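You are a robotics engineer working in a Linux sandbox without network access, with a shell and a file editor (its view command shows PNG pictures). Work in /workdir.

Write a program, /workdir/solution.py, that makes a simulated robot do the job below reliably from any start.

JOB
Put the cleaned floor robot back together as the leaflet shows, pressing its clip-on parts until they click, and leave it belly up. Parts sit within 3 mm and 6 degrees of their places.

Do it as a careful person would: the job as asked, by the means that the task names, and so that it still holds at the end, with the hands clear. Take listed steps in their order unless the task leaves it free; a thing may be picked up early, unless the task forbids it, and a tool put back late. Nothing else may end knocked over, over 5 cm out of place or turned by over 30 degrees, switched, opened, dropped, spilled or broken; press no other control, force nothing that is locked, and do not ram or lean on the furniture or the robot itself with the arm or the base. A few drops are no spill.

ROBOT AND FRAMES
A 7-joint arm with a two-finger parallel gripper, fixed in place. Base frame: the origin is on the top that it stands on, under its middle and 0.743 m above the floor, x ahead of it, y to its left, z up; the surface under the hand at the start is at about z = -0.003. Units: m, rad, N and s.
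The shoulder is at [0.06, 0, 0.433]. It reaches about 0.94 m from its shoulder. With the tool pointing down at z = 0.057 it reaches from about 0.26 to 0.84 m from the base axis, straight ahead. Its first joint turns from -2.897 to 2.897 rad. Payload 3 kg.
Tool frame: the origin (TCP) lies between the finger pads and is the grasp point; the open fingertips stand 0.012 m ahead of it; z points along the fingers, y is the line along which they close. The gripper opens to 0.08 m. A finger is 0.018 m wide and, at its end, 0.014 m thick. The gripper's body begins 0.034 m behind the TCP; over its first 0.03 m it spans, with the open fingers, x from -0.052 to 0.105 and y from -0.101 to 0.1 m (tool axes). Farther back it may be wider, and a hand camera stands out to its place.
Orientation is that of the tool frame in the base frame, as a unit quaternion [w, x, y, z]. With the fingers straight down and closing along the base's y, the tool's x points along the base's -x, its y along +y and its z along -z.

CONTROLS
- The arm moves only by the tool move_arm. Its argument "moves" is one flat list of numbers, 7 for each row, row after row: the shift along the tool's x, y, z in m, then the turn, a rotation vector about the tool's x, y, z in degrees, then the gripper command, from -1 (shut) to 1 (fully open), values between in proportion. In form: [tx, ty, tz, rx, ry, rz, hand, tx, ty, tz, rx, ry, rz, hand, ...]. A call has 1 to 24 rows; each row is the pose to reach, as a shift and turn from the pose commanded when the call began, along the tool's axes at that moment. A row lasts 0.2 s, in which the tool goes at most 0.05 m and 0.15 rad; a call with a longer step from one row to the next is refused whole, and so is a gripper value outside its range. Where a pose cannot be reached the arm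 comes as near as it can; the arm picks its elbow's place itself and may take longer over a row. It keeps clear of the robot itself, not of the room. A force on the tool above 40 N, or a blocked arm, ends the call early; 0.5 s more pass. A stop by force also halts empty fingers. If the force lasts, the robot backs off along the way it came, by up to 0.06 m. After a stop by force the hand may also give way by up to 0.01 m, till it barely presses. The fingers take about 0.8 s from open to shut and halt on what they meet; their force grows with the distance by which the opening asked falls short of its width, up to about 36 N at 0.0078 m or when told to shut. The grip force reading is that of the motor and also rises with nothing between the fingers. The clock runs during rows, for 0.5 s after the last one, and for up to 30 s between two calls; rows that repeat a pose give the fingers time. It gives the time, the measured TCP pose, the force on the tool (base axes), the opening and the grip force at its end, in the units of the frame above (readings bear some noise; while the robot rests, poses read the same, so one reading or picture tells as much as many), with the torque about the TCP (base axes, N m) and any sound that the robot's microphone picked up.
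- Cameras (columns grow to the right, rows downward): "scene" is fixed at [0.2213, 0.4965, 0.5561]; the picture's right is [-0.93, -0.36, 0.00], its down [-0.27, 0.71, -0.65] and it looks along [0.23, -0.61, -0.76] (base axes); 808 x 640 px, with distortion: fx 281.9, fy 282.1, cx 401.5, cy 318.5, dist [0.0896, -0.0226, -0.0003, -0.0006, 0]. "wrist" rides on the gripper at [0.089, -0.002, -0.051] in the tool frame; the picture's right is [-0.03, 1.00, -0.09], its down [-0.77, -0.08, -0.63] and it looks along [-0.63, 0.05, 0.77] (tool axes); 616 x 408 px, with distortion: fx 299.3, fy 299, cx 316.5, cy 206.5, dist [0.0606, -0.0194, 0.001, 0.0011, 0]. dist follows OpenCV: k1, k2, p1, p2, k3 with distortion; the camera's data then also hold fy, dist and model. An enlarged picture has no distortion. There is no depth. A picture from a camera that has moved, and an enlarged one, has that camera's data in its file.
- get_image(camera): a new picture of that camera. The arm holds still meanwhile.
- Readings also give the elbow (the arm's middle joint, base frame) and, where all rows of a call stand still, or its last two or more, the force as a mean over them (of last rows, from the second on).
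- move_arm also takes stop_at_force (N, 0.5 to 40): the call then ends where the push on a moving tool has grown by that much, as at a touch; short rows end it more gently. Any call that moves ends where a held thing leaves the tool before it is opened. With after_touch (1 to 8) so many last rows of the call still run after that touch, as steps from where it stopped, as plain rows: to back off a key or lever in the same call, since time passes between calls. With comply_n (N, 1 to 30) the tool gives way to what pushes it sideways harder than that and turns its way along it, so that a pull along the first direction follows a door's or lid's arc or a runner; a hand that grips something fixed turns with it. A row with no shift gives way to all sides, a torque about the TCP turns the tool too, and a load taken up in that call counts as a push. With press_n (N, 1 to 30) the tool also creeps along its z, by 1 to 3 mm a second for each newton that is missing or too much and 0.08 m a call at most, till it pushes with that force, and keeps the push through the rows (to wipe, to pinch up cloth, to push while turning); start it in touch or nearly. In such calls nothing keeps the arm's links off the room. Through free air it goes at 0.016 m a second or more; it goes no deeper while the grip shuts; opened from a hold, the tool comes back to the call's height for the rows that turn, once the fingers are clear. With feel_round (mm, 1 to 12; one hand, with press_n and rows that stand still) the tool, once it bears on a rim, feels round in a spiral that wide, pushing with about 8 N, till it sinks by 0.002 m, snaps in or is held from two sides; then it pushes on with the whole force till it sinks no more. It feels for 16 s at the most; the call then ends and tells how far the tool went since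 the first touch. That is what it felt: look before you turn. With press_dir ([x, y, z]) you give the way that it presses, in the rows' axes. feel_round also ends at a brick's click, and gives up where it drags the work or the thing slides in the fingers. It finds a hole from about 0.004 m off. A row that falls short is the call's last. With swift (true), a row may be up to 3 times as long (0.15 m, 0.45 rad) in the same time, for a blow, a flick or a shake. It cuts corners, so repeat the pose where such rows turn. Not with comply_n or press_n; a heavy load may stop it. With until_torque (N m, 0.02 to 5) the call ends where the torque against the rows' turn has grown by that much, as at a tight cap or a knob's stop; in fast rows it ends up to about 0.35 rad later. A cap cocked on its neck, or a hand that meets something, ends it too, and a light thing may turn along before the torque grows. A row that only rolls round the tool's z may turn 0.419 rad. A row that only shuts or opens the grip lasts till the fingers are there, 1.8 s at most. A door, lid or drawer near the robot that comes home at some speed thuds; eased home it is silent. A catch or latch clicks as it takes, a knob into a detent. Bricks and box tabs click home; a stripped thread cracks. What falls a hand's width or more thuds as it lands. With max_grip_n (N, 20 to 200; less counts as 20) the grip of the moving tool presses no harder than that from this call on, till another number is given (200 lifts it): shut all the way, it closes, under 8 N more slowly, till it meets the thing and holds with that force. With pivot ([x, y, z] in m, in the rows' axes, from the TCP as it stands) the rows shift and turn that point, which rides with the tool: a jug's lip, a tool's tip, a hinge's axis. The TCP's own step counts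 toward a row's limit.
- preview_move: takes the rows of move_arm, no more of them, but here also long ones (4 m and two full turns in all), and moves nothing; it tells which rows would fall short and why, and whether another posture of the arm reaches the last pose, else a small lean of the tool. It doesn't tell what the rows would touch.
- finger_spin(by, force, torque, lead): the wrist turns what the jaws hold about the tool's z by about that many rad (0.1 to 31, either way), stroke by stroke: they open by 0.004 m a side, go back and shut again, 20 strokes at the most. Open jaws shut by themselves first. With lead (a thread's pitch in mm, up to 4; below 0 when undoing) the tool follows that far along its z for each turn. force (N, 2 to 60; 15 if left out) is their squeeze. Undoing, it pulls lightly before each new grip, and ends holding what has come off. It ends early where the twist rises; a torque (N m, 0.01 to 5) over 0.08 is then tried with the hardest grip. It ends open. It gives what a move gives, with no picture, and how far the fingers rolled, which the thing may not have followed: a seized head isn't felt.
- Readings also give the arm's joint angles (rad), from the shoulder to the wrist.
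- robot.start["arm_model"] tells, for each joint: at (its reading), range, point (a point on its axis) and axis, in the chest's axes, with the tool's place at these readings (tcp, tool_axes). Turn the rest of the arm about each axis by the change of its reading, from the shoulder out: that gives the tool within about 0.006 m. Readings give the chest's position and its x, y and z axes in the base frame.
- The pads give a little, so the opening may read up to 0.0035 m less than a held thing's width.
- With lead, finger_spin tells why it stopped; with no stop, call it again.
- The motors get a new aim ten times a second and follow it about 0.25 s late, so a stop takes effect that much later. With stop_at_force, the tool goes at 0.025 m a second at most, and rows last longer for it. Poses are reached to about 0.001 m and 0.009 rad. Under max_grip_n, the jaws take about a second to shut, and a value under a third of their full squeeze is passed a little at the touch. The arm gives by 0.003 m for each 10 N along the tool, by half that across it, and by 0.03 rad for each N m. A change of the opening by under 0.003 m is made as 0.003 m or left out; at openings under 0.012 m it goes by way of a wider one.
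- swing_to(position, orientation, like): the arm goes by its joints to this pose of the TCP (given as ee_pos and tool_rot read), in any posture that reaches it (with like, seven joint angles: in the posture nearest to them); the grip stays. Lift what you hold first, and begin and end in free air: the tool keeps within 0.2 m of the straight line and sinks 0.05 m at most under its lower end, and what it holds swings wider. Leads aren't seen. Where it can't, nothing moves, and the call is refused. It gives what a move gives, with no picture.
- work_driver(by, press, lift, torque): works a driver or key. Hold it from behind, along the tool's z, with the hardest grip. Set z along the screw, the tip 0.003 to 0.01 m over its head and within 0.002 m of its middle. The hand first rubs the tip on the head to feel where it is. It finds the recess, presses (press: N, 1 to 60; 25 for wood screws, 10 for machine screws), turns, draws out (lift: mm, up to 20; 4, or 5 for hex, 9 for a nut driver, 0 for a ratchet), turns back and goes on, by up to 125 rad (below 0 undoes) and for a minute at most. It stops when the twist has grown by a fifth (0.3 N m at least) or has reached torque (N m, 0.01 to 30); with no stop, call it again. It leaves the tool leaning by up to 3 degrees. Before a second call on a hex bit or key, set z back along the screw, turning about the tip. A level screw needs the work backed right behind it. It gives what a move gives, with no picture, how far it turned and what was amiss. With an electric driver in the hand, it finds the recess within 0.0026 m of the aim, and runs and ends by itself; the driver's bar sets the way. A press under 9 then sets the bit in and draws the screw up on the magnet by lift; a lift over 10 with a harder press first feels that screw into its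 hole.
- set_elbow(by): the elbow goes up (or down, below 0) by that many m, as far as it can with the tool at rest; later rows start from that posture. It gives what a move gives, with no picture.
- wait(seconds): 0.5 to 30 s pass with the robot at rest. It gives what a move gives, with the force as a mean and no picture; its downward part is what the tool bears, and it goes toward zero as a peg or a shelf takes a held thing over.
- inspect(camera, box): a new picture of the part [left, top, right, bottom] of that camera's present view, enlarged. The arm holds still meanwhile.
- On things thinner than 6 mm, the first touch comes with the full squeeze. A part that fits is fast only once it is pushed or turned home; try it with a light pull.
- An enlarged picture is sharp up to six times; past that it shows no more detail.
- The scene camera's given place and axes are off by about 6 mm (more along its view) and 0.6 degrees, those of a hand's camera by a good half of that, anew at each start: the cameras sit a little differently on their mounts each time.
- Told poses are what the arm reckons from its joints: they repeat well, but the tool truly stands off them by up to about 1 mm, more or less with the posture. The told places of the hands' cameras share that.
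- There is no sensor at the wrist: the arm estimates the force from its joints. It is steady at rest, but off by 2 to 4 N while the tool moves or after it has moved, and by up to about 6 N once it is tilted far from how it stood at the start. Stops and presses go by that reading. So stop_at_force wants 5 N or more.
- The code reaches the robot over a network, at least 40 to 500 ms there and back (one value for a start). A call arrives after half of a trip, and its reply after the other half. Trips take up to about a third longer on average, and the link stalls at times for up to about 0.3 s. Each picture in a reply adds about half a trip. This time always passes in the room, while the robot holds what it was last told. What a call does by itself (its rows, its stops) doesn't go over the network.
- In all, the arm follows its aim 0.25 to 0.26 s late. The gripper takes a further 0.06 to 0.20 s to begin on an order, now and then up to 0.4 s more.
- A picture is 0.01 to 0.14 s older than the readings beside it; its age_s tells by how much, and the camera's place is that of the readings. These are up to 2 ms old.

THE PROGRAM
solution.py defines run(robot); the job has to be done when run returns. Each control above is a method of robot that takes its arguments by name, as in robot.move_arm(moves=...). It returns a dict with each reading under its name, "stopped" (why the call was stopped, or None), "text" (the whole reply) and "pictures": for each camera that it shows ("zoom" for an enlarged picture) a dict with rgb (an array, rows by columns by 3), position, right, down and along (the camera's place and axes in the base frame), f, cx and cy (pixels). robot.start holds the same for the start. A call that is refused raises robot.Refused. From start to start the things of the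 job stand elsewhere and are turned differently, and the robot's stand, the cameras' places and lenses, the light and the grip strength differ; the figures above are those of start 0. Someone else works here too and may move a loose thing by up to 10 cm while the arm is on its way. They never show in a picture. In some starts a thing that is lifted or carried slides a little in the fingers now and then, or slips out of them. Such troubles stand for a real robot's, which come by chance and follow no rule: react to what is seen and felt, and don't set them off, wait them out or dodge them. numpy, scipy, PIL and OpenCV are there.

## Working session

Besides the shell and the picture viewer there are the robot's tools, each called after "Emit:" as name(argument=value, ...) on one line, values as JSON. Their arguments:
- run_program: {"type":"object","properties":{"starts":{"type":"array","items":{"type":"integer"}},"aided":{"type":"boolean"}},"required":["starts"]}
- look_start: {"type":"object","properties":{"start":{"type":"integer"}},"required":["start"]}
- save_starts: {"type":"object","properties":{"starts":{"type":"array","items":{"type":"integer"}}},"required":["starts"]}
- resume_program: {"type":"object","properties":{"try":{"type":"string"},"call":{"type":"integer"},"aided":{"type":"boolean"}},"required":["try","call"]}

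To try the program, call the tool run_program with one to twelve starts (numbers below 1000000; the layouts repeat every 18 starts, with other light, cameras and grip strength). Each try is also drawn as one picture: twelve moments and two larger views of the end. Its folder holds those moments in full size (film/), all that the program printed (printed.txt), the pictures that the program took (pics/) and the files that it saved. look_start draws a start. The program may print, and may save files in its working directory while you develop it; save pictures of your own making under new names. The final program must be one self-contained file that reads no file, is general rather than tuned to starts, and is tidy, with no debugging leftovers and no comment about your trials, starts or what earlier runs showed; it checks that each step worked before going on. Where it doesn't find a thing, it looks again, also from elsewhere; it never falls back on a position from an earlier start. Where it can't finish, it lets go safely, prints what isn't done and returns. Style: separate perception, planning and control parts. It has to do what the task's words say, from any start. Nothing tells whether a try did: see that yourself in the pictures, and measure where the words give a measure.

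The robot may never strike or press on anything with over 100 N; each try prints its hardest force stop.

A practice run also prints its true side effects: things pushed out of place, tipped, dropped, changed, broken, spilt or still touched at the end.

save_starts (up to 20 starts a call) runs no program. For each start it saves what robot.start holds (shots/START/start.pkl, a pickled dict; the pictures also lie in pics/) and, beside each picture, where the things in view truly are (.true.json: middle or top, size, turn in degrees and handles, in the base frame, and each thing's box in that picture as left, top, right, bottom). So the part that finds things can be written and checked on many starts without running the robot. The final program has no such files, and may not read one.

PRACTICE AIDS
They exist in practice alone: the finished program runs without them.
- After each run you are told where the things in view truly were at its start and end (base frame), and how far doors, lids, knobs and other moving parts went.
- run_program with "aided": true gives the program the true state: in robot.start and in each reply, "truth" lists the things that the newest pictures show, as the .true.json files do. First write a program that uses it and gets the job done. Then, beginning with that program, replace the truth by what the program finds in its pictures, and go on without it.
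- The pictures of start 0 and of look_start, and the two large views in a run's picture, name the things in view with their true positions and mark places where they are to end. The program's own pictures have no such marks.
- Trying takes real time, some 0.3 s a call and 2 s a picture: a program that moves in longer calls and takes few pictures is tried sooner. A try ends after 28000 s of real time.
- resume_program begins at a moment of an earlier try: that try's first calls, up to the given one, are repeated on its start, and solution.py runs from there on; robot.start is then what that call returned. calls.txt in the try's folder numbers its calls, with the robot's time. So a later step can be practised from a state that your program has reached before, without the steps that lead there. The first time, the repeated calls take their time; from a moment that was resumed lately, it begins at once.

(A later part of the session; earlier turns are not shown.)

Emit:
run_program(starts=[190,191,192,193,194,195,196,197,198,199])

```text
start 190: the program ran to its end; ended at 1091 s after 656 calls; force stops 0; side effects: none; picture: runs/049_start190/film.png
truly, at the start (base frame, m): floor robot body middle [0.343, 0.214, 0.039], turned -79.0 degrees; battery pack middle [0.244, -0.005, 0.02], turned 90.0 degrees; brush roller middle [0.334, 0.585, 0.017], turned -87.0 degrees; dust box middle [0.175, 0.647, 0.024], turned 173.0 degrees; mesh screen middle [0.429, -0.018, 0.01], turned 98.0 degrees; pleated filter middle [0.403, -0.209, 0.009], turned -40.0 degrees; battery cover middle [0.22, -0.208, 0.008], turned 63.0 degrees; brush guard middle [0.48, 0.609, 0.012], turned -90.0 degrees; axle clip middle [0.23, 0.515, 0.01], turned 31.0 degrees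; wheel module middle [0.312, 0.427, 0.034], turned 113.0 degrees; side brush middle [0.168, 0.442, 0.009], turned -63.0 degrees; axle clip middle [0.047, 0.463, 0.002], turned 27.0 degrees; wheel module middle [0.346, 0.01, 0.034], turned 97.0 degrees; side brush middle [0.362, -0.094, 0.009], turned 27.0 degrees; ball caster middle [0.271, 0.576, 0.017], turned 7.0 degrees; mop plate middle [0.507, -0.074, 0.009], turned 106.0 degrees
truly, at the end (base frame, m): floor robot body middle [0.344, 0.214, 0.039], turned -79.0 degrees; brush roller middle [0.355, 0.218, 0.056], turned -79.0 degrees; dust box middle [0.424, 0.23, 0.054], turned -79.0 degrees; pleated filter middle [0.425, 0.23, 0.079], turned 101.0 degrees; battery cover middle [0.275, 0.202, 0.071], turned 101.0 degrees; brush guard middle [0.355, 0.217, 0.075], turned -79.0 degrees; axle clip middle [0.338, 0.307, 0.07], turned 100.0 degrees; wheel module middle [0.332, 0.34, 0.056], turned 101.0 degrees; side brush middle [0.251, 0.094, 0.077], turned 160.0 degrees; axle clip middle [0.373, 0.126, 0.07], turned 100.0 degrees; wheel module middle [0.379, 0.093, 0.056], turned 101.0 degrees; side brush middle [0.212, 0.305, 0.077], turned 161.0 degrees; ball caster middle [0.22, 0.191, 0.071], turned 118.0 degrees; mop plate middle [0.47, 0.238, 0.075], turned 101.0 degrees; service mat middle [0.338, 0.218, 0.0], turned -85.0 degrees; leaflet middle [0.664, 0.306, 0.126], turned -85.0 degrees
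battery pack: it slipped out of the fingers
battery pack: the arm cannot go that way
All parts are home.

start 191: the program ran to its end; ended at 850 s after 533 calls; force stops 0; side effects: none; picture: runs/049_start191/film.png
truly, at the start (base frame, m): floor robot body middle [0.374, 0.09, 0.04], turned -88.0 degrees; battery pack middle [0.243, -0.143, 0.021], turned 104.0 degrees; brush roller middle [0.408, 0.406, 0.018], turned -92.0 degrees; dust box middle [0.245, 0.472, 0.025], turned -140.0 degrees; mesh screen middle [0.44, -0.165, 0.011], turned 72.0 degrees; pleated filter middle [0.366, -0.336, 0.01], turned -147.0 degrees; battery cover middle [0.199, -0.352, 0.009], turned 21.0 degrees; brush guard middle [0.511, 0.425, 0.013], turned 79.0 degrees; axle clip middle [0.154, 0.321, 0.003], turned -91.0 degrees; wheel module middle [0.354, 0.282, 0.034], turned 99.0 degrees; side brush middle [0.239, 0.337, 0.01], turned 64.0 degrees; axle clip middle [0.355, 0.541, 0.003], turned 111.0 degrees; wheel module middle [0.347, -0.125, 0.034], turned 85.0 degrees; side brush middle [0.335, -0.194, 0.01], turned 159.0 degrees; ball caster middle [0.259, 0.409, 0.018], turned -134.0 degrees; mop plate middle [0.499, -0.264, 0.01], turned 88.0 degrees
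truly, at the end (base frame, m): floor robot body middle [0.374, 0.09, 0.04], turned -88.0 degrees; brush roller middle [0.386, 0.091, 0.057], turned -88.0 degrees; dust box middle [0.455, 0.093, 0.054], turned -88.0 degrees; pleated filter middle [0.454, 0.093, 0.079], turned -88.0 degrees; battery cover middle [0.306, 0.088, 0.071], turned -88.0 degrees; brush guard middle [0.386, 0.09, 0.075], turned 92.0 degrees; axle clip middle [0.383, 0.181, 0.07], turned 92.0 degrees; wheel module middle [0.382, 0.213, 0.057], turned 92.0 degrees; side brush middle [0.27, 0.181, 0.076], turned -88.0 degrees; axle clip middle [0.389, 0.0, 0.07], turned -88.0 degrees; wheel module middle [0.39, -0.033, 0.056], turned 92.0 degrees; side brush middle [0.286, -0.013, 0.076], turned 32.0 degrees; ball caster middle [0.25, 0.086, 0.071], turned -50.0 degrees; mop plate middle [0.5, 0.094, 0.075], turned -88.0 degrees; service mat middle [0.368, 0.075, 0.001], turned -92.0 degrees; leaflet middle [0.684, 0.084, 0.127], turned -90.0 degrees
All parts are home.

start 192: the program ran to its end; ended at 1180 s after 643 calls; force stops 0; side effects: none; picture: runs/049_start192/film.png
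truly, at the start (base frame, m): floor robot body middle [0.47, 0.051, 0.044], turned -125.0 degrees; battery pack middle [0.182, -0.138, 0.025], turned 70.0 degrees; brush roller middle [0.681, 0.297, 0.022], turned -126.0 degrees; dust box middle [0.644, 0.47, 0.029], turned -91.0 degrees; mesh screen middle [0.382, -0.192, 0.015], turned 37.0 degrees; pleated filter middle [0.295, -0.302, 0.015], turned -127.0 degrees; battery cover middle [0.172, -0.262, 0.014], turned -45.0 degrees; brush guard middle [0.814, 0.213, 0.017], turned -163.0 degrees; axle clip middle [0.583, 0.323, 0.015], turned 14.0 degrees; wheel module middle [0.559, 0.219, 0.039], turned 61.0 degrees; side brush middle [0.482, 0.333, 0.014], turned 43.0 degrees; axle clip middle [0.563, 0.385, 0.015], turned 169.0 degrees; wheel module middle [0.32, -0.091, 0.039], turned 29.0 degrees; ball caster middle [0.495, 0.397, 0.022], turned 10.0 degrees; mop plate middle [0.392, -0.294, 0.014], turned 48.0 degrees; service mat middle [0.457, 0.046, 0.005], turned -126.0 degrees
truly, at the end (base frame, m): floor robot body middle [0.471, 0.052, 0.044], turned -125.0 degrees; brush roller middle [0.481, 0.046, 0.061], turned -125.0 degrees; dust box middle [0.538, 0.005, 0.058], turned -125.0 degrees; pleated filter middle [0.538, 0.006, 0.083], turned 55.0 degrees; battery cover middle [0.415, 0.091, 0.076], turned 55.0 degrees; brush guard middle [0.481, 0.045, 0.08], turned -125.0 degrees; axle clip middle [0.428, -0.03, 0.075], turned 55.0 degrees; wheel module middle [0.552, 0.146, 0.061], turned 55.0 degrees; side brush middle [0.46, 0.197, 0.081], turned -5.0 degrees; axle clip middle [0.533, 0.12, 0.075], turned -125.0 degrees; wheel module middle [0.409, -0.056, 0.06], turned -125.0 degrees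; side brush middle [0.321, 0.034, 0.081], turned 115.0 degrees; ball caster middle [0.369, 0.124, 0.075], turned -69.0 degrees; mop plate middle [0.575, -0.021, 0.079], turned 55.0 degrees; service mat middle [0.458, 0.046, 0.005], turned -126.0 degrees; leaflet middle [0.734, -0.087, 0.131], turned -126.0 degrees
dust box: it slipped out of the fingers
All parts are home.

start 193: the program ran to its end; ended at 898 s after 530 calls; force stops 0; side effects: none; picture: runs/049_start193/film.png
truly, at the start (base frame, m): floor robot body middle [0.361, 0.072, 0.039], turned -80.0 degrees; battery pack middle [0.251, -0.222, 0.021], turned -180.0 degrees; brush roller middle [0.374, 0.386, 0.019], turned -89.0 degrees; dust box middle [0.207, 0.404, 0.025], turned -67.0 degrees; mesh screen middle [0.426, -0.141, 0.012], turned -119.0 degrees; pleated filter middle [0.363, -0.337, 0.012], turned -98.0 degrees; battery cover middle [0.237, -0.344, 0.011], turned 69.0 degrees; brush guard middle [0.497, 0.401, 0.015], turned 6.0 degrees; axle clip middle [0.29, 0.396, 0.012], turned 101.0 degrees; wheel module middle [0.34, 0.271, 0.034], turned -111.0 degrees; side brush middle [0.194, 0.282, 0.011], turned -164.0 degrees; axle clip middle [0.034, 0.356, 0.005], turned -6.0 degrees; wheel module middle [0.356, -0.121, 0.034], turned 105.0 degrees; side brush middle [0.342, -0.205, 0.011], turned 7.0 degrees; ball caster middle [0.244, 0.536, 0.012], turned -97.0 degrees; mop plate middle [0.501, -0.276, 0.011], turned -66.0 degrees
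truly, at the end (base frame, m): floor robot body middle [0.362, 0.072, 0.039], turned -80.0 degrees; brush roller middle [0.373, 0.076, 0.056], turned -80.0 degrees; dust box middle [0.436, 0.086, 0.053], turned -80.0 degrees; pleated filter middle [0.435, 0.085, 0.076], turned 100.0 degrees; battery cover middle [0.298, 0.061, 0.069], turned 100.0 degrees; brush guard middle [0.372, 0.074, 0.073], turned -80.0 degrees; axle clip middle [0.357, 0.159, 0.068], turned 100.0 degrees; wheel module middle [0.351, 0.189, 0.055], turned -80.0 degrees; side brush middle [0.239, 0.157, 0.074], turned 160.0 degrees; axle clip middle [0.388, -0.01, 0.068], turned 100.0 degrees; wheel module middle [0.394, -0.04, 0.055], turned 100.0 degrees; side brush middle [0.287, -0.053, 0.074], turned -79.0 degrees; ball caster middle [0.246, 0.051, 0.069], turned -29.0 degrees; mop plate middle [0.479, 0.094, 0.072], turned 100.0 degrees; service mat middle [0.353, 0.071, 0.003], turned -89.0 degrees; leaflet middle [0.655, 0.112, 0.129], turned -87.0 degrees
battery pack: it slipped out of the fingers
All parts are home.

start 194: the program ran to its end; ended at 902 s after 563 calls; force stops 0; side effects: none; picture: runs/049_start194/film.png
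truly, at the start (base frame, m): floor robot body middle [0.461, 0.012, 0.04], turned -135.0 degrees; battery pack middle [0.213, -0.072, 0.021], turned 58.0 degrees; brush roller middle [0.757, 0.338, 0.018], turned 128.0 degrees; dust box middle [0.619, 0.383, 0.025], turned 50.0 degrees; mesh screen middle [0.366, -0.203, 0.012], turned 53.0 degrees; pleated filter middle [0.2, -0.329, 0.011], turned -161.0 degrees; battery cover middle [0.07, -0.212, 0.01], turned -126.0 degrees; brush guard middle [0.851, 0.18, 0.014], turned -167.0 degrees; axle clip middle [0.705, 0.458, 0.004], turned 71.0 degrees; wheel module middle [0.596, 0.177, 0.035], turned -94.0 degrees; side brush middle [0.53, 0.296, 0.011], turned 26.0 degrees; axle clip middle [0.682, 0.315, 0.012], turned -63.0 degrees; wheel module middle [0.32, -0.117, 0.035], turned 65.0 degrees; side brush middle [0.285, -0.177, 0.011], turned 20.0 degrees; ball caster middle [0.641, 0.287, 0.019], turned -102.0 degrees; mop plate middle [0.332, -0.355, 0.011], turned -137.0 degrees
truly, at the end (base frame, m): floor robot body middle [0.462, 0.012, 0.04], turned -135.0 degrees; brush roller middle [0.47, 0.004, 0.057], turned -135.0 degrees; dust box middle [0.517, -0.044, 0.054], turned 45.0 degrees; pleated filter middle [0.517, -0.043, 0.078], turned -135.0 degrees; battery cover middle [0.414, 0.06, 0.071], turned -136.0 degrees; brush guard middle [0.47, 0.004, 0.075], turned -135.0 degrees; axle clip middle [0.406, -0.059, 0.07], turned -135.0 degrees; wheel module middle [0.555, 0.089, 0.056], turned -135.0 degrees; side brush middle [0.475, 0.153, 0.076], turned -15.0 degrees; axle clip middle [0.533, 0.067, 0.07], turned 45.0 degrees; wheel module middle [0.384, -0.081, 0.056], turned -135.0 degrees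; side brush middle [0.31, 0.002, 0.076], turned -135.0 degrees; ball caster middle [0.376, 0.098, 0.071], turned 153.0 degrees; mop plate middle [0.548, -0.076, 0.074], turned 45.0 degrees; service mat middle [0.468, 0.019, 0.002], turned -133.0 degrees; leaflet middle [0.732, -0.19, 0.128], turned -132.0 degrees
All parts are home.

start 195: the program ran to its end; ended at 1086 s after 572 calls; force stops 0; side effects: none; picture: runs/049_start195/film.png
truly, at the start (base frame, m): floor robot body middle [0.344, 0.298, 0.039], turned -92.0 degrees; battery pack middle [0.202, 0.072, 0.02], turned 1.0 degrees; brush roller middle [0.408, 0.613, 0.016], turned 148.0 degrees; dust box middle [0.221, 0.767, 0.022], turned -135.0 degrees; mesh screen middle [0.404, 0.057, 0.01], turned 91.0 degrees; pleated filter middle [0.348, -0.177, 0.006], turned -153.0 degrees; battery cover middle [0.219, -0.136, 0.008], turned -50.0 degrees; brush guard middle [0.511, 0.688, 0.012], turned 74.0 degrees; axle clip middle [0.213, 0.654, 0.01], turned -151.0 degrees; wheel module middle [0.335, 0.501, 0.033], turned 132.0 degrees; side brush middle [0.061, 0.529, 0.001], turned -26.0 degrees; axle clip middle [0.308, 0.726, 0.01], turned -54.0 degrees; wheel module middle [0.328, 0.103, 0.033], turned -98.0 degrees; side brush middle [0.332, 0.018, 0.009], turned 177.0 degrees; ball caster middle [0.316, 0.625, 0.017], turned -14.0 degrees; mop plate middle [0.486, -0.092, 0.009], turned 20.0 degrees
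truly, at the end (base frame, m): floor robot body middle [0.345, 0.299, 0.039], turned -92.0 degrees; brush roller middle [0.357, 0.3, 0.056], turned -92.0 degrees; dust box middle [0.425, 0.296, 0.053], turned -92.0 degrees; pleated filter middle [0.425, 0.296, 0.078], turned -92.0 degrees; battery cover middle [0.277, 0.302, 0.07], turned -92.0 degrees; brush guard middle [0.357, 0.299, 0.074], turned -92.0 degrees; axle clip middle [0.354, 0.208, 0.069], turned -92.0 degrees; wheel module middle [0.361, 0.422, 0.056], turned 88.0 degrees; side brush middle [0.23, 0.203, 0.076], turned 148.0 degrees; axle clip middle [0.36, 0.39, 0.069], turned -92.0 degrees; wheel module middle [0.352, 0.176, 0.055], turned 88.0 degrees; side brush middle [0.247, 0.397, 0.076], turned -92.0 degrees; ball caster middle [0.221, 0.304, 0.07], turned -62.0 degrees; mop plate middle [0.471, 0.295, 0.074], turned 88.0 degrees; service mat middle [0.345, 0.299, 0.0], turned -92.0 degrees; leaflet middle [0.668, 0.318, 0.126], turned -92.0 degrees
All parts are home.

start 196: the program ran to its end; ended at 782 s after 472 calls; force stops 0; side effects: none; picture: runs/049_start196/film.png
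truly, at the start (base frame, m): floor robot body middle [0.361, 0.077, 0.039], turned -86.0 degrees; battery pack middle [0.259, -0.152, 0.021], turned 95.0 degrees; brush roller middle [0.411, 0.307, 0.019], turned -174.0 degrees; dust box middle [0.187, 0.455, 0.025], turned -65.0 degrees; mesh screen middle [0.445, -0.182, 0.012], turned 111.0 degrees; pleated filter middle [0.463, -0.384, 0.008], turned -157.0 degrees; battery cover middle [0.281, -0.361, 0.011], turned -85.0 degrees; brush guard middle [0.437, 0.445, 0.014], turned 141.0 degrees; axle clip middle [0.174, 0.352, 0.012], turned -152.0 degrees; wheel module middle [0.346, 0.248, 0.034], turned 86.0 degrees; side brush middle [0.263, 0.312, 0.011], turned -178.0 degrees; axle clip middle [0.264, 0.406, 0.012], turned 180.0 degrees; wheel module middle [0.38, -0.109, 0.034], turned 104.0 degrees; side brush middle [0.371, -0.255, 0.011], turned -123.0 degrees; ball caster middle [0.055, 0.284, 0.011], turned 108.0 degrees; mop plate middle [0.515, -0.224, 0.011], turned -91.0 degrees
truly, at the end (base frame, m): floor robot body middle [0.359, 0.076, 0.039], turned -87.0 degrees; brush roller middle [0.37, 0.078, 0.055], turned -87.0 degrees; dust box middle [0.435, 0.081, 0.053], turned -87.0 degrees; pleated filter middle [0.435, 0.082, 0.076], turned -87.0 degrees; battery cover middle [0.294, 0.073, 0.069], turned -87.0 degrees; brush guard middle [0.37, 0.077, 0.073], turned 93.0 degrees; axle clip middle [0.375, -0.009, 0.068], turned 93.0 degrees; wheel module middle [0.363, 0.193, 0.055], turned 93.0 degrees; side brush middle [0.248, 0.175, 0.074], turned 153.0 degrees; axle clip middle [0.365, 0.163, 0.068], turned -87.0 degrees; wheel module middle [0.377, -0.04, 0.055], turned 93.0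 degrees; side brush middle [0.259, -0.024, 0.074], turned 154.0 degrees; ball caster middle [0.242, 0.07, 0.069], turned 15.0 degrees; mop plate middle [0.478, 0.083, 0.072], turned 94.0 degrees; service mat middle [0.358, 0.06, 0.003], turned -84.0 degrees; leaflet middle [0.686, 0.147, 0.129], turned -84.0 degrees
All parts are home.

start 197: the program ran to its end; ended at 952 s after 537 calls; force stops 0; side effects: none; picture: runs/049_start197/film.png
truly, at the start (base frame, m): floor robot body middle [0.474, 0.015, 0.041], turned -133.0 degrees; battery pack middle [0.111, -0.171, 0.022], turned 13.0 degrees; brush roller middle [0.729, 0.241, 0.019], turned -133.0 degrees; dust box middle [0.674, 0.411, 0.026], turned -56.0 degrees; mesh screen middle [0.377, -0.211, 0.012], turned -169.0 degrees; pleated filter middle [0.257, -0.309, 0.011], turned 68.0 degrees; battery cover middle [0.094, -0.266, 0.009], turned -28.0 degrees; brush guard middle [0.782, 0.197, 0.014], turned 45.0 degrees; axle clip middle [0.605, 0.401, 0.012], turned 110.0 degrees; wheel module middle [0.616, 0.172, 0.036], turned -157.0 degrees; side brush middle [0.571, 0.298, 0.011], turned -83.0 degrees; axle clip middle [0.452, 0.324, 0.004], turned 170.0 degrees; wheel module middle [0.343, -0.124, 0.036], turned -125.0 degrees; side brush middle [0.239, -0.181, 0.011], turned 48.0 degrees; ball caster middle [0.545, 0.381, 0.015], turned 123.0 degrees; mop plate middle [0.337, -0.329, 0.011], turned -132.0 degrees
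truly, at the end (base frame, m): floor robot body middle [0.474, 0.015, 0.041], turned -133.0 degrees; brush roller middle [0.484, 0.007, 0.059], turned -133.0 degrees; dust box middle [0.534, -0.041, 0.056], turned -133.0 degrees; pleated filter middle [0.534, -0.042, 0.081], turned -133.0 degrees; battery cover middle [0.424, 0.063, 0.073], turned 47.0 degrees; brush guard middle [0.483, 0.007, 0.077], turned 47.0 degrees; axle clip middle [0.419, -0.061, 0.072], turned -133.0 degrees; wheel module middle [0.57, 0.098, 0.058], turned -133.0 degrees; side brush middle [0.484, 0.162, 0.079], turned -14.0 degrees; axle clip middle [0.547, 0.074, 0.072], turned -133.0 degrees; wheel module middle [0.397, -0.085, 0.058], turned -133.0 degrees; side brush middle [0.322, 0.019, 0.079], turned 107.0 degrees; ball caster middle [0.382, 0.102, 0.073], turned 72.0 degrees; mop plate middle [0.568, -0.073, 0.077], turned 47.0 degrees; service mat middle [0.474, 0.015, 0.002], turned -133.0 degrees; leaflet middle [0.733, -0.18, 0.127], turned -136.0 degrees
All parts are home.

start 198: the program ran to its end; ended at 804 s after 497 calls; force stops 0; side effects: none; picture: runs/049_start198/film.png
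truly, at the start (base frame, m): floor robot body middle [0.36, -0.066, 0.042], turned -104.0 degrees; battery pack middle [0.142, -0.341, 0.023], turned -88.0 degrees; brush roller middle [0.436, 0.285, 0.02], turned -101.0 degrees; dust box middle [0.251, 0.36, 0.027], turned 92.0 degrees; mesh screen middle [0.369, -0.314, 0.013], turned 74.0 degrees; pleated filter middle [0.273, -0.498, 0.013], turned 73.0 degrees; battery cover middle [0.119, -0.445, 0.012], turned 148.0 degrees; brush guard middle [0.531, 0.272, 0.015], turned -80.0 degrees; axle clip middle [0.322, 0.283, 0.013], turned 91.0 degrees; wheel module middle [0.356, 0.151, 0.036], turned -128.0 degrees; side brush middle [0.279, 0.201, 0.012], turned 47.0 degrees; axle clip middle [0.331, 0.388, 0.013], turned 87.0 degrees; wheel module middle [0.297, -0.247, 0.036], turned -133.0 degrees; side brush middle [0.282, -0.337, 0.012], turned -7.0 degrees; ball caster middle [0.358, 0.248, 0.02], turned 102.0 degrees; mop plate middle [0.435, -0.384, 0.012], turned -93.0 degrees
truly, at the end (base frame, m): floor robot body middle [0.36, -0.066, 0.042], turned -104.0 degrees; brush roller middle [0.371, -0.068, 0.058], turned -104.0 degrees; dust box middle [0.438, -0.085, 0.056], turned 76.0 degrees; pleated filter middle [0.437, -0.084, 0.08], turned -103.0 degrees; battery cover middle [0.294, -0.05, 0.073], turned 76.0 degrees; brush guard middle [0.371, -0.069, 0.077], turned -104.0 degrees; axle clip middle [0.393, 0.019, 0.072], turned 76.0 degrees; wheel module middle [0.4, 0.05, 0.058], turned -104.0 degrees; side brush middle [0.298, 0.063, 0.078], turned 16.0 degrees; axle clip middle [0.35, -0.156, 0.072], turned -104.0 degrees; wheel module middle [0.342, -0.187, 0.058], turned -104.0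 degrees; side brush middle [0.235, -0.154, 0.078], turned -104.0 degrees; ball caster middle [0.24, -0.037, 0.072], turned 179.0 degrees; mop plate middle [0.482, -0.095, 0.076], turned -104.0 degrees; service mat middle [0.342, -0.058, 0.003], turned -101.0 degrees; leaflet middle [0.676, -0.027, 0.129], turned -101.0 degrees
All parts are home.

start 199: the program ran to its end; ended at 1121 s after 580 calls; force stops 0; side effects: none; picture: runs/049_start199/film.png
truly, at the start (base frame, m): floor robot body middle [0.459, -0.126, 0.04], turned -159.0 degrees; battery pack middle [0.184, -0.124, 0.021], turned -78.0 degrees; brush roller middle [0.891, 0.154, 0.01], turned 116.0 degrees; dust box middle [0.714, 0.215, 0.025], turned 180.0 degrees; mesh screen middle [0.276, -0.294, 0.011], turned 29.0 degrees; pleated filter middle [0.086, -0.387, 0.008], turned 111.0 degrees; battery cover middle [0.068, -0.212, 0.01], turned 118.0 degrees; brush guard middle [0.816, -0.051, 0.014], turned -23.0 degrees; axle clip middle [0.54, 0.274, 0.003], turned 59.0 degrees; wheel module middle [0.616, 0.026, 0.035], turned 49.0 degrees; side brush middle [0.564, 0.137, 0.01], turned 151.0 degrees; axle clip middle [0.78, 0.148, 0.011], turned 170.0 degrees; wheel module middle [0.289, -0.197, 0.035], turned 35.0 degrees; side brush middle [0.199, -0.26, 0.01], turned 6.0 degrees; ball caster middle [0.728, 0.133, 0.018], turned 78.0 degrees; mop plate middle [0.256, -0.448, 0.009], turned 177.0 degrees
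truly, at the end (base frame, m): floor robot body middle [0.461, -0.126, 0.04], turned -159.0 degrees; brush roller middle [0.466, -0.137, 0.057], turned -159.0 degrees; dust box middle [0.489, -0.201, 0.054], turned -159.0 degrees; pleated filter middle [0.488, -0.201, 0.079], turned -159.0 degrees; battery cover middle [0.436, -0.062, 0.072], turned 21.0 degrees; brush guard middle [0.465, -0.137, 0.076], turned -159.0 degrees; axle clip middle [0.55, -0.105, 0.071], turned 21.0 degrees; wheel module middle [0.58, -0.093, 0.057], turned 21.0 degrees; side brush middle [0.334, -0.075, 0.077], turned -39.0 degrees; axle clip middle [0.38, -0.17, 0.071], turned -159.0 degrees; wheel module middle [0.349, -0.181, 0.057], turned 21.0 degrees; side brush middle [0.525, 0.018, 0.077], turned 81.0 degrees; ball caster middle [0.416, -0.01, 0.071], turned 143.0 degrees; mop plate middle [0.506, -0.244, 0.075], turned -159.0 degrees; service mat middle [0.464, -0.107, 0.001], turned -150.0 degrees; leaflet middle [0.639, -0.356, 0.127], turned -151.0 degrees
All parts are home.
```

```bash
cd /workdir; ls runs/049_start190 runs/049_start190/film; ls dev; cmp solution.py final_049.py && echo same
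```

```text
runs/049_start190:
calls.txt
film
film.png
pics
printed.txt
solution.py

runs/049_start190/film:
00_0s.png
01_39s.png
02_90s.png
03_118s.png
04_177s.png
05_253s.png
06_359s.png
07_505s.png
08_697s.png
09_815s.png
10_954s.png
11_1091s.png
aid.py
aided.py
bias.py
ck.py
d1.py
devlog.py
dragtest.py
dropper.py
ed.py
k1.py
k2.py
l1.py
l2.py
lint.py
lowshot.py
m1.py
m2.py
m3.py
m4.py
meas.py
mount7.npy
p1.py
p2.py
p3.py
p4.py
plot.py
q132.py
q2.py
q3.py
q4.py
r1.py
r2.py
rep.py
s1.py
s2.py
show.py
slides.py
sv.py
t1.py
t2.py
t3.py
topple.py
truth.py
u1.py
u2.py
u3.py
util.py
v1.py
w1.py
w2.py
w3.py
w4.py
w5.py
x1.py
x2.py
xlib.py
same
```

View /workdir/runs/049_start190/film.png

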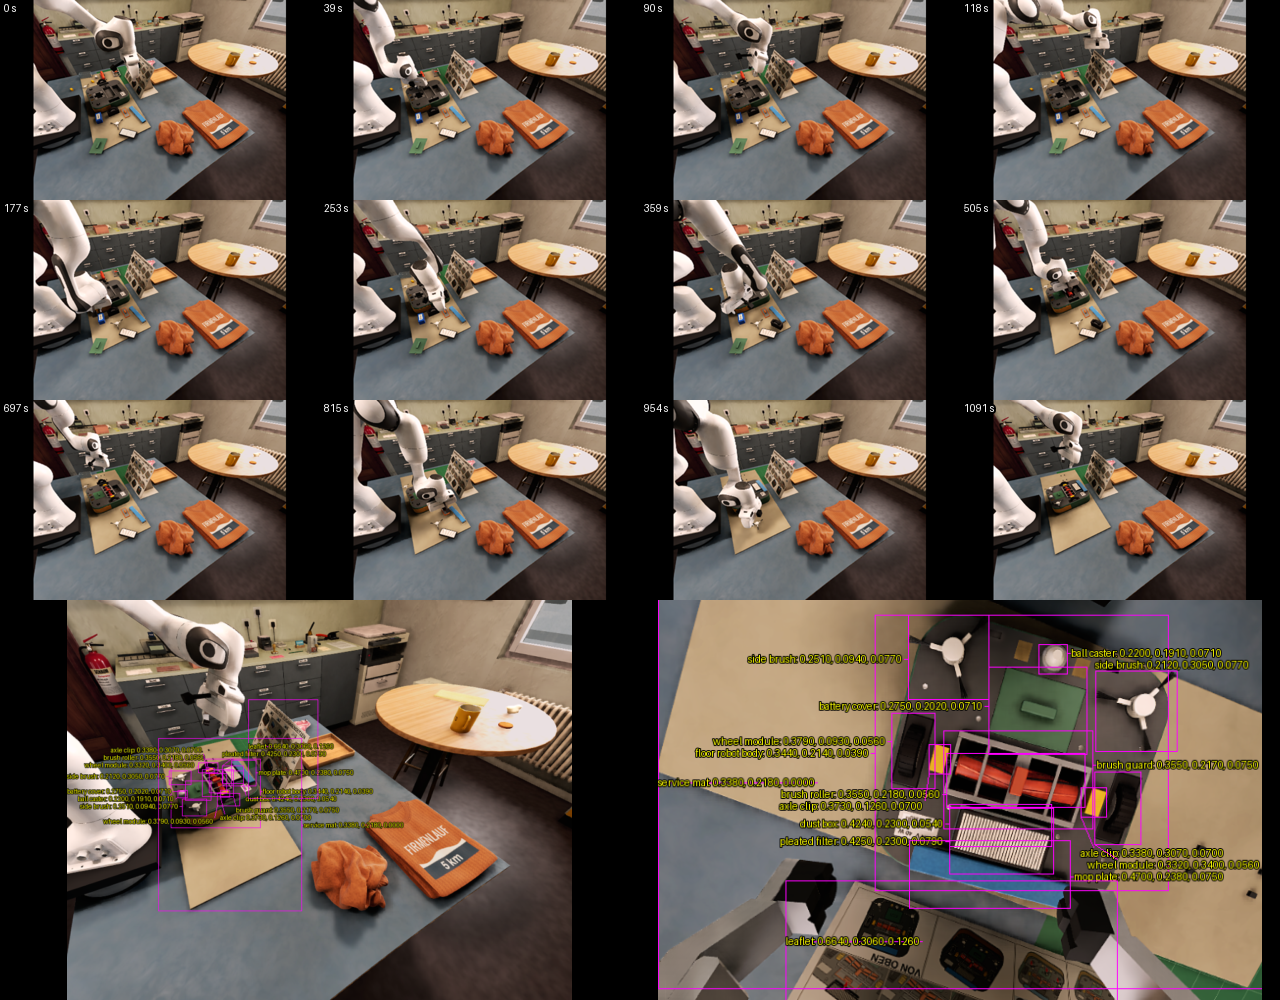

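```bash
cd /workdir && cat > dev/endcheck.py <<'E'
import sys, numpy as np
# columns: body roller box filter cover guard clip wheel brush clip wheel brush caster mop  (x y z yaw)
names="roller box filter cover guard clip wheel brush clip wheel brush caster mop".split()
rows={}
for l in open(sys.argv[1]):
    s,*v=l.replace(',',' ').split(); v=np.array(v,float).reshape(-1,4); b=v[0]; a=np.radians(b[3])
    R=np.array([[np.cos(a),np.sin(a)],[-np.sin(a),np.cos(a)]])
    p=np.c_[(v[1:,:2]-b[:2])@R.T, v[1:,2]-b[2]]; p[:,0]=abs(p[:,0])*[n in('clip','wheel','brush') for n in names]+p[:,0]*[n not in('clip','wheel','brush') for n in names]
    sym=np.array([120 if n=='brush' else 1 if n=='caster' else 180 for n in names])
    rows[s]=p,(v[1:,3]-b[3]+sym/2)%sym-sym/2
ref=np.median([p/p[[6,9],0].mean() for p,_ in rows.values()],0)
for s,(p,y) in rows.items():
    k=(p*ref).sum()/(ref*ref).sum(); e=p-k*ref; d=np.linalg.norm(e,axis=1)
    print(s,'worst %.1f mm (%s)'%(d.max(),names[d.argmax()]),'z %.1f'%abs(e[:,2]).max(),'yaw %.0f'%abs(y).max())
E
cat > /tmp/e049.txt <<'E'
190 344 214 39 -79, 355 218 56 -79, 424 230 54 -79, 425 230 79 101, 275 202 71 101, 355 217 75 -79, 338 307 70 100, 332 340 56 101, 251 94 77 160, 373 126 70 100, 379 93 56 101, 212 305 77 161, 220 191 71 118, 470 238 75 101
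191 374 90 40 -88, 386 91 57 -88, 455 93 54 -88, 454 93 79 -88, 306 88 71 -88, 386 90 75 92, 383 181 70 92, 382 213 57 92, 270 181 76 -88, 389 0 70 -88, 390 -33 56 92, 286 -13 76 32, 250 86 71 -50, 500 94 75 -88
192 471 52 44 -125, 481 46 61 -125, 538 5 58 -125, 538 6 83 55, 415 91 76 55, 481 45 80 -125, 428 -30 75 55, 552 146 61 55, 460 197 81 -5, 533 120 75 -125, 409 -56 60 -125, 321 34 81 115, 369 124 75 -69, 575 -21 79 55
193 362 72 39 -80, 373 76 56 -80, 436 86 53 -80, 435 85 76 100, 298 61 69 100, 372 74 73 -80, 357 159 68 100, 351 189 55 -80, 239 157 74 160, 388 -10 68 100, 394 -40 55 100, 287 -53 74 -79, 246 51 69 -29, 479 94 72 100
194 462 12 40 -135, 470 4 57 -135, 517 -44 54 45, 517 -43 78 -135, 414 60 71 -136, 470 4 75 -135, 406 -59 70 -135, 555 89 56 -135, 475 153 76 -15, 533 67 70 45, 384 -81 56 -135, 310 2 76 -135, 376 98 71 153, 548 -76 74 45
195 345 299 39 -92, 357 300 56 -92, 425 296 53 -92, 425 296 78 -92, 277 302 70 -92, 357 299 74 -92, 354 208 69 -92, 361 422 56 88, 230 203 76 148, 360 390 69 -92, 352 176 55 88, 247 397 76 -92, 221 304 70 -62, 471 295 74 88
196 359 76 39 -87, 370 78 55 -87, 435 81 53 -87, 435 82 76 -87, 294 73 69 -87, 370 77 73 93, 375 -9 68 93, 363 193 55 93, 248 175 74 153, 365 163 68 -87, 377 -40 55 93, 259 -24 74 154, 242 70 69 15, 478 83 72 94
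197 474 15 41 -133, 484 7 59 -133, 534 -41 56 -133, 534 -42 81 -133, 424 63 73 47, 483 7 77 47, 419 -61 72 -133, 570 98 58 -133, 484 162 79 -14, 547 74 72 -133, 397 -85 58 -133, 322 19 79 107, 382 102 73 72, 568 -73 77 47
198 360 -66 42 -104, 371 -68 58 -104, 438 -85 56 76, 437 -84 80 -103, 294 -50 73 76, 371 -69 77 -104, 393 19 72 76, 400 50 58 -104, 298 63 78 16, 350 -156 72 -104, 342 -187 58 -104, 235 -154 78 -104, 240 -37 72 179, 482 -95 76 -104
199 461 -126 40 -159, 466 -137 57 -159, 489 -201 54 -159, 488 -201 79 -159, 436 -62 72 21, 465 -137 76 -159, 550 -105 71 21, 580 -93 57 21, 334 -75 77 -39, 380 -170 71 -159, 349 -181 57 21, 525 18 77 81, 416 -10 71 143, 506 -244 75 -159
E
python3 dev/endcheck.py /tmp/e049.txt
```

```text
190 worst 20.1 mm (brush) z 0.5 yaw 1
191 worst 14.9 mm (brush) z 1.0 yaw 0
192 worst 7.9 mm (brush) z 0.6 yaw 0
193 worst 13.6 mm (brush) z 0.7 yaw 1
194 worst 11.5 mm (brush) z 0.6 yaw 1
195 worst 18.5 mm (brush) z 0.5 yaw 0
196 worst 13.2 mm (brush) z 0.4 yaw 1
197 worst 8.9 mm (brush) z 0.7 yaw 1
198 worst 12.1 mm (brush) z 0.9 yaw 1
199 worst 11.0 mm (brush) z 0.5 yaw 0
```

Emit:
run_program(starts=[200,201,202,203,204,205,206,207])

```text
start 200: the simulator could not run this start; take another

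start 201: the simulator could not run this start; take another

start 202: the simulator could not run this start; take another

start 203: the simulator could not run this start; take another

start 204: the simulator could not run this start; take another

start 205: the simulator could not run this start; take another

start 206: the simulator could not run this start; take another

start 207: the simulator could not run this start; take another
```

```bash
cd /workdir && cat > dev/endcheck.py <<'E'
import sys, numpy as np
from scipy.optimize import least_squares
names="roller box filter cover guard clip wheel brush clip wheel brush caster mop".split()
paired=np.array([n in('clip','wheel','brush') for n in names]); brush=np.array([n=='brush' for n in names])
sym=np.array([120 if n=='brush' else 1 if n=='caster' else 180 for n in names])
data={l.split()[0]:np.array(l.replace(',',' ').split()[1:],float).reshape(-1,4) for l in open(sys.argv[1])}
def errors(c):
    P=[]
    for v in data.values():
        z=v[1:,0]+1j*v[1:,1]-brush*(c[0]+1j*c[1])*np.exp(1j*np.radians(v[1:,3]))
        z=(z-v[0,0]-1j*v[0,1])*np.exp(-1j*np.radians(v[0,3]))
        P.append(np.c_[np.where(paired,abs(z.real),z.real),z.imag,v[1:,2]-v[0,2]])
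    ref=np.mean([p/p[[6,9],0].mean() for p in P],0)
    return np.array([p-(p*ref).sum()/(ref*ref).sum()*ref for p in P])
c=least_squares(lambda c:errors(c).ravel(),[0,0]).x; print('brush middle off its hub, in its own frame',c.round(1))
for (s,v),e in zip(data.items(),errors(c)):
    d=np.linalg.norm(e,axis=1); y=(v[1:,3]-v[0,3]+sym/2)%sym-sym/2
    print(s,'worst %.1f mm (%s)'%(d.max(),names[d.argmax()]),'z %.1f'%abs(e[:,2]).max(),'yaw %.0f'%abs(y).max())
E
python3 dev/endcheck.py /tmp/e049.txt; df -h /workdir /tmp | cat; du -sh runs; ls -d runs/05*; free -g
```

```text
brush middle off its hub, in its own frame [11.3 -0. ]
190 worst 1.8 mm (brush) z 0.5 yaw 1
191 worst 1.3 mm (brush) z 0.8 yaw 0
192 worst 1.0 mm (wheel) z 0.6 yaw 0
193 worst 1.7 mm (wheel) z 0.9 yaw 1
194 worst 1.6 mm (mop) z 0.4 yaw 1
195 worst 0.8 mm (clip) z 0.5 yaw 0
196 worst 1.9 mm (filter) z 0.5 yaw 1
197 worst 1.7 mm (wheel) z 0.6 yaw 1
198 worst 1.5 mm (mop) z 0.9 yaw 1
199 worst 2.0 mm (filter) z 0.5 yaw 0
Filesystem      Size  Used Avail Use% Mounted on
/dev/vda        252G   15G   67G  18% /
/dev/vda        252G   15G   67G  18% /
13G	runs
runs/050_start200
runs/050_start201
runs/050_start202
runs/050_start203
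runs/050_start204
runs/050_start205
runs/050_start206
runs/050_start207
               total        used        free      shared  buff/cache   available
Mem:               3           0           3           0           0           3
Swap:              0           0           0
```

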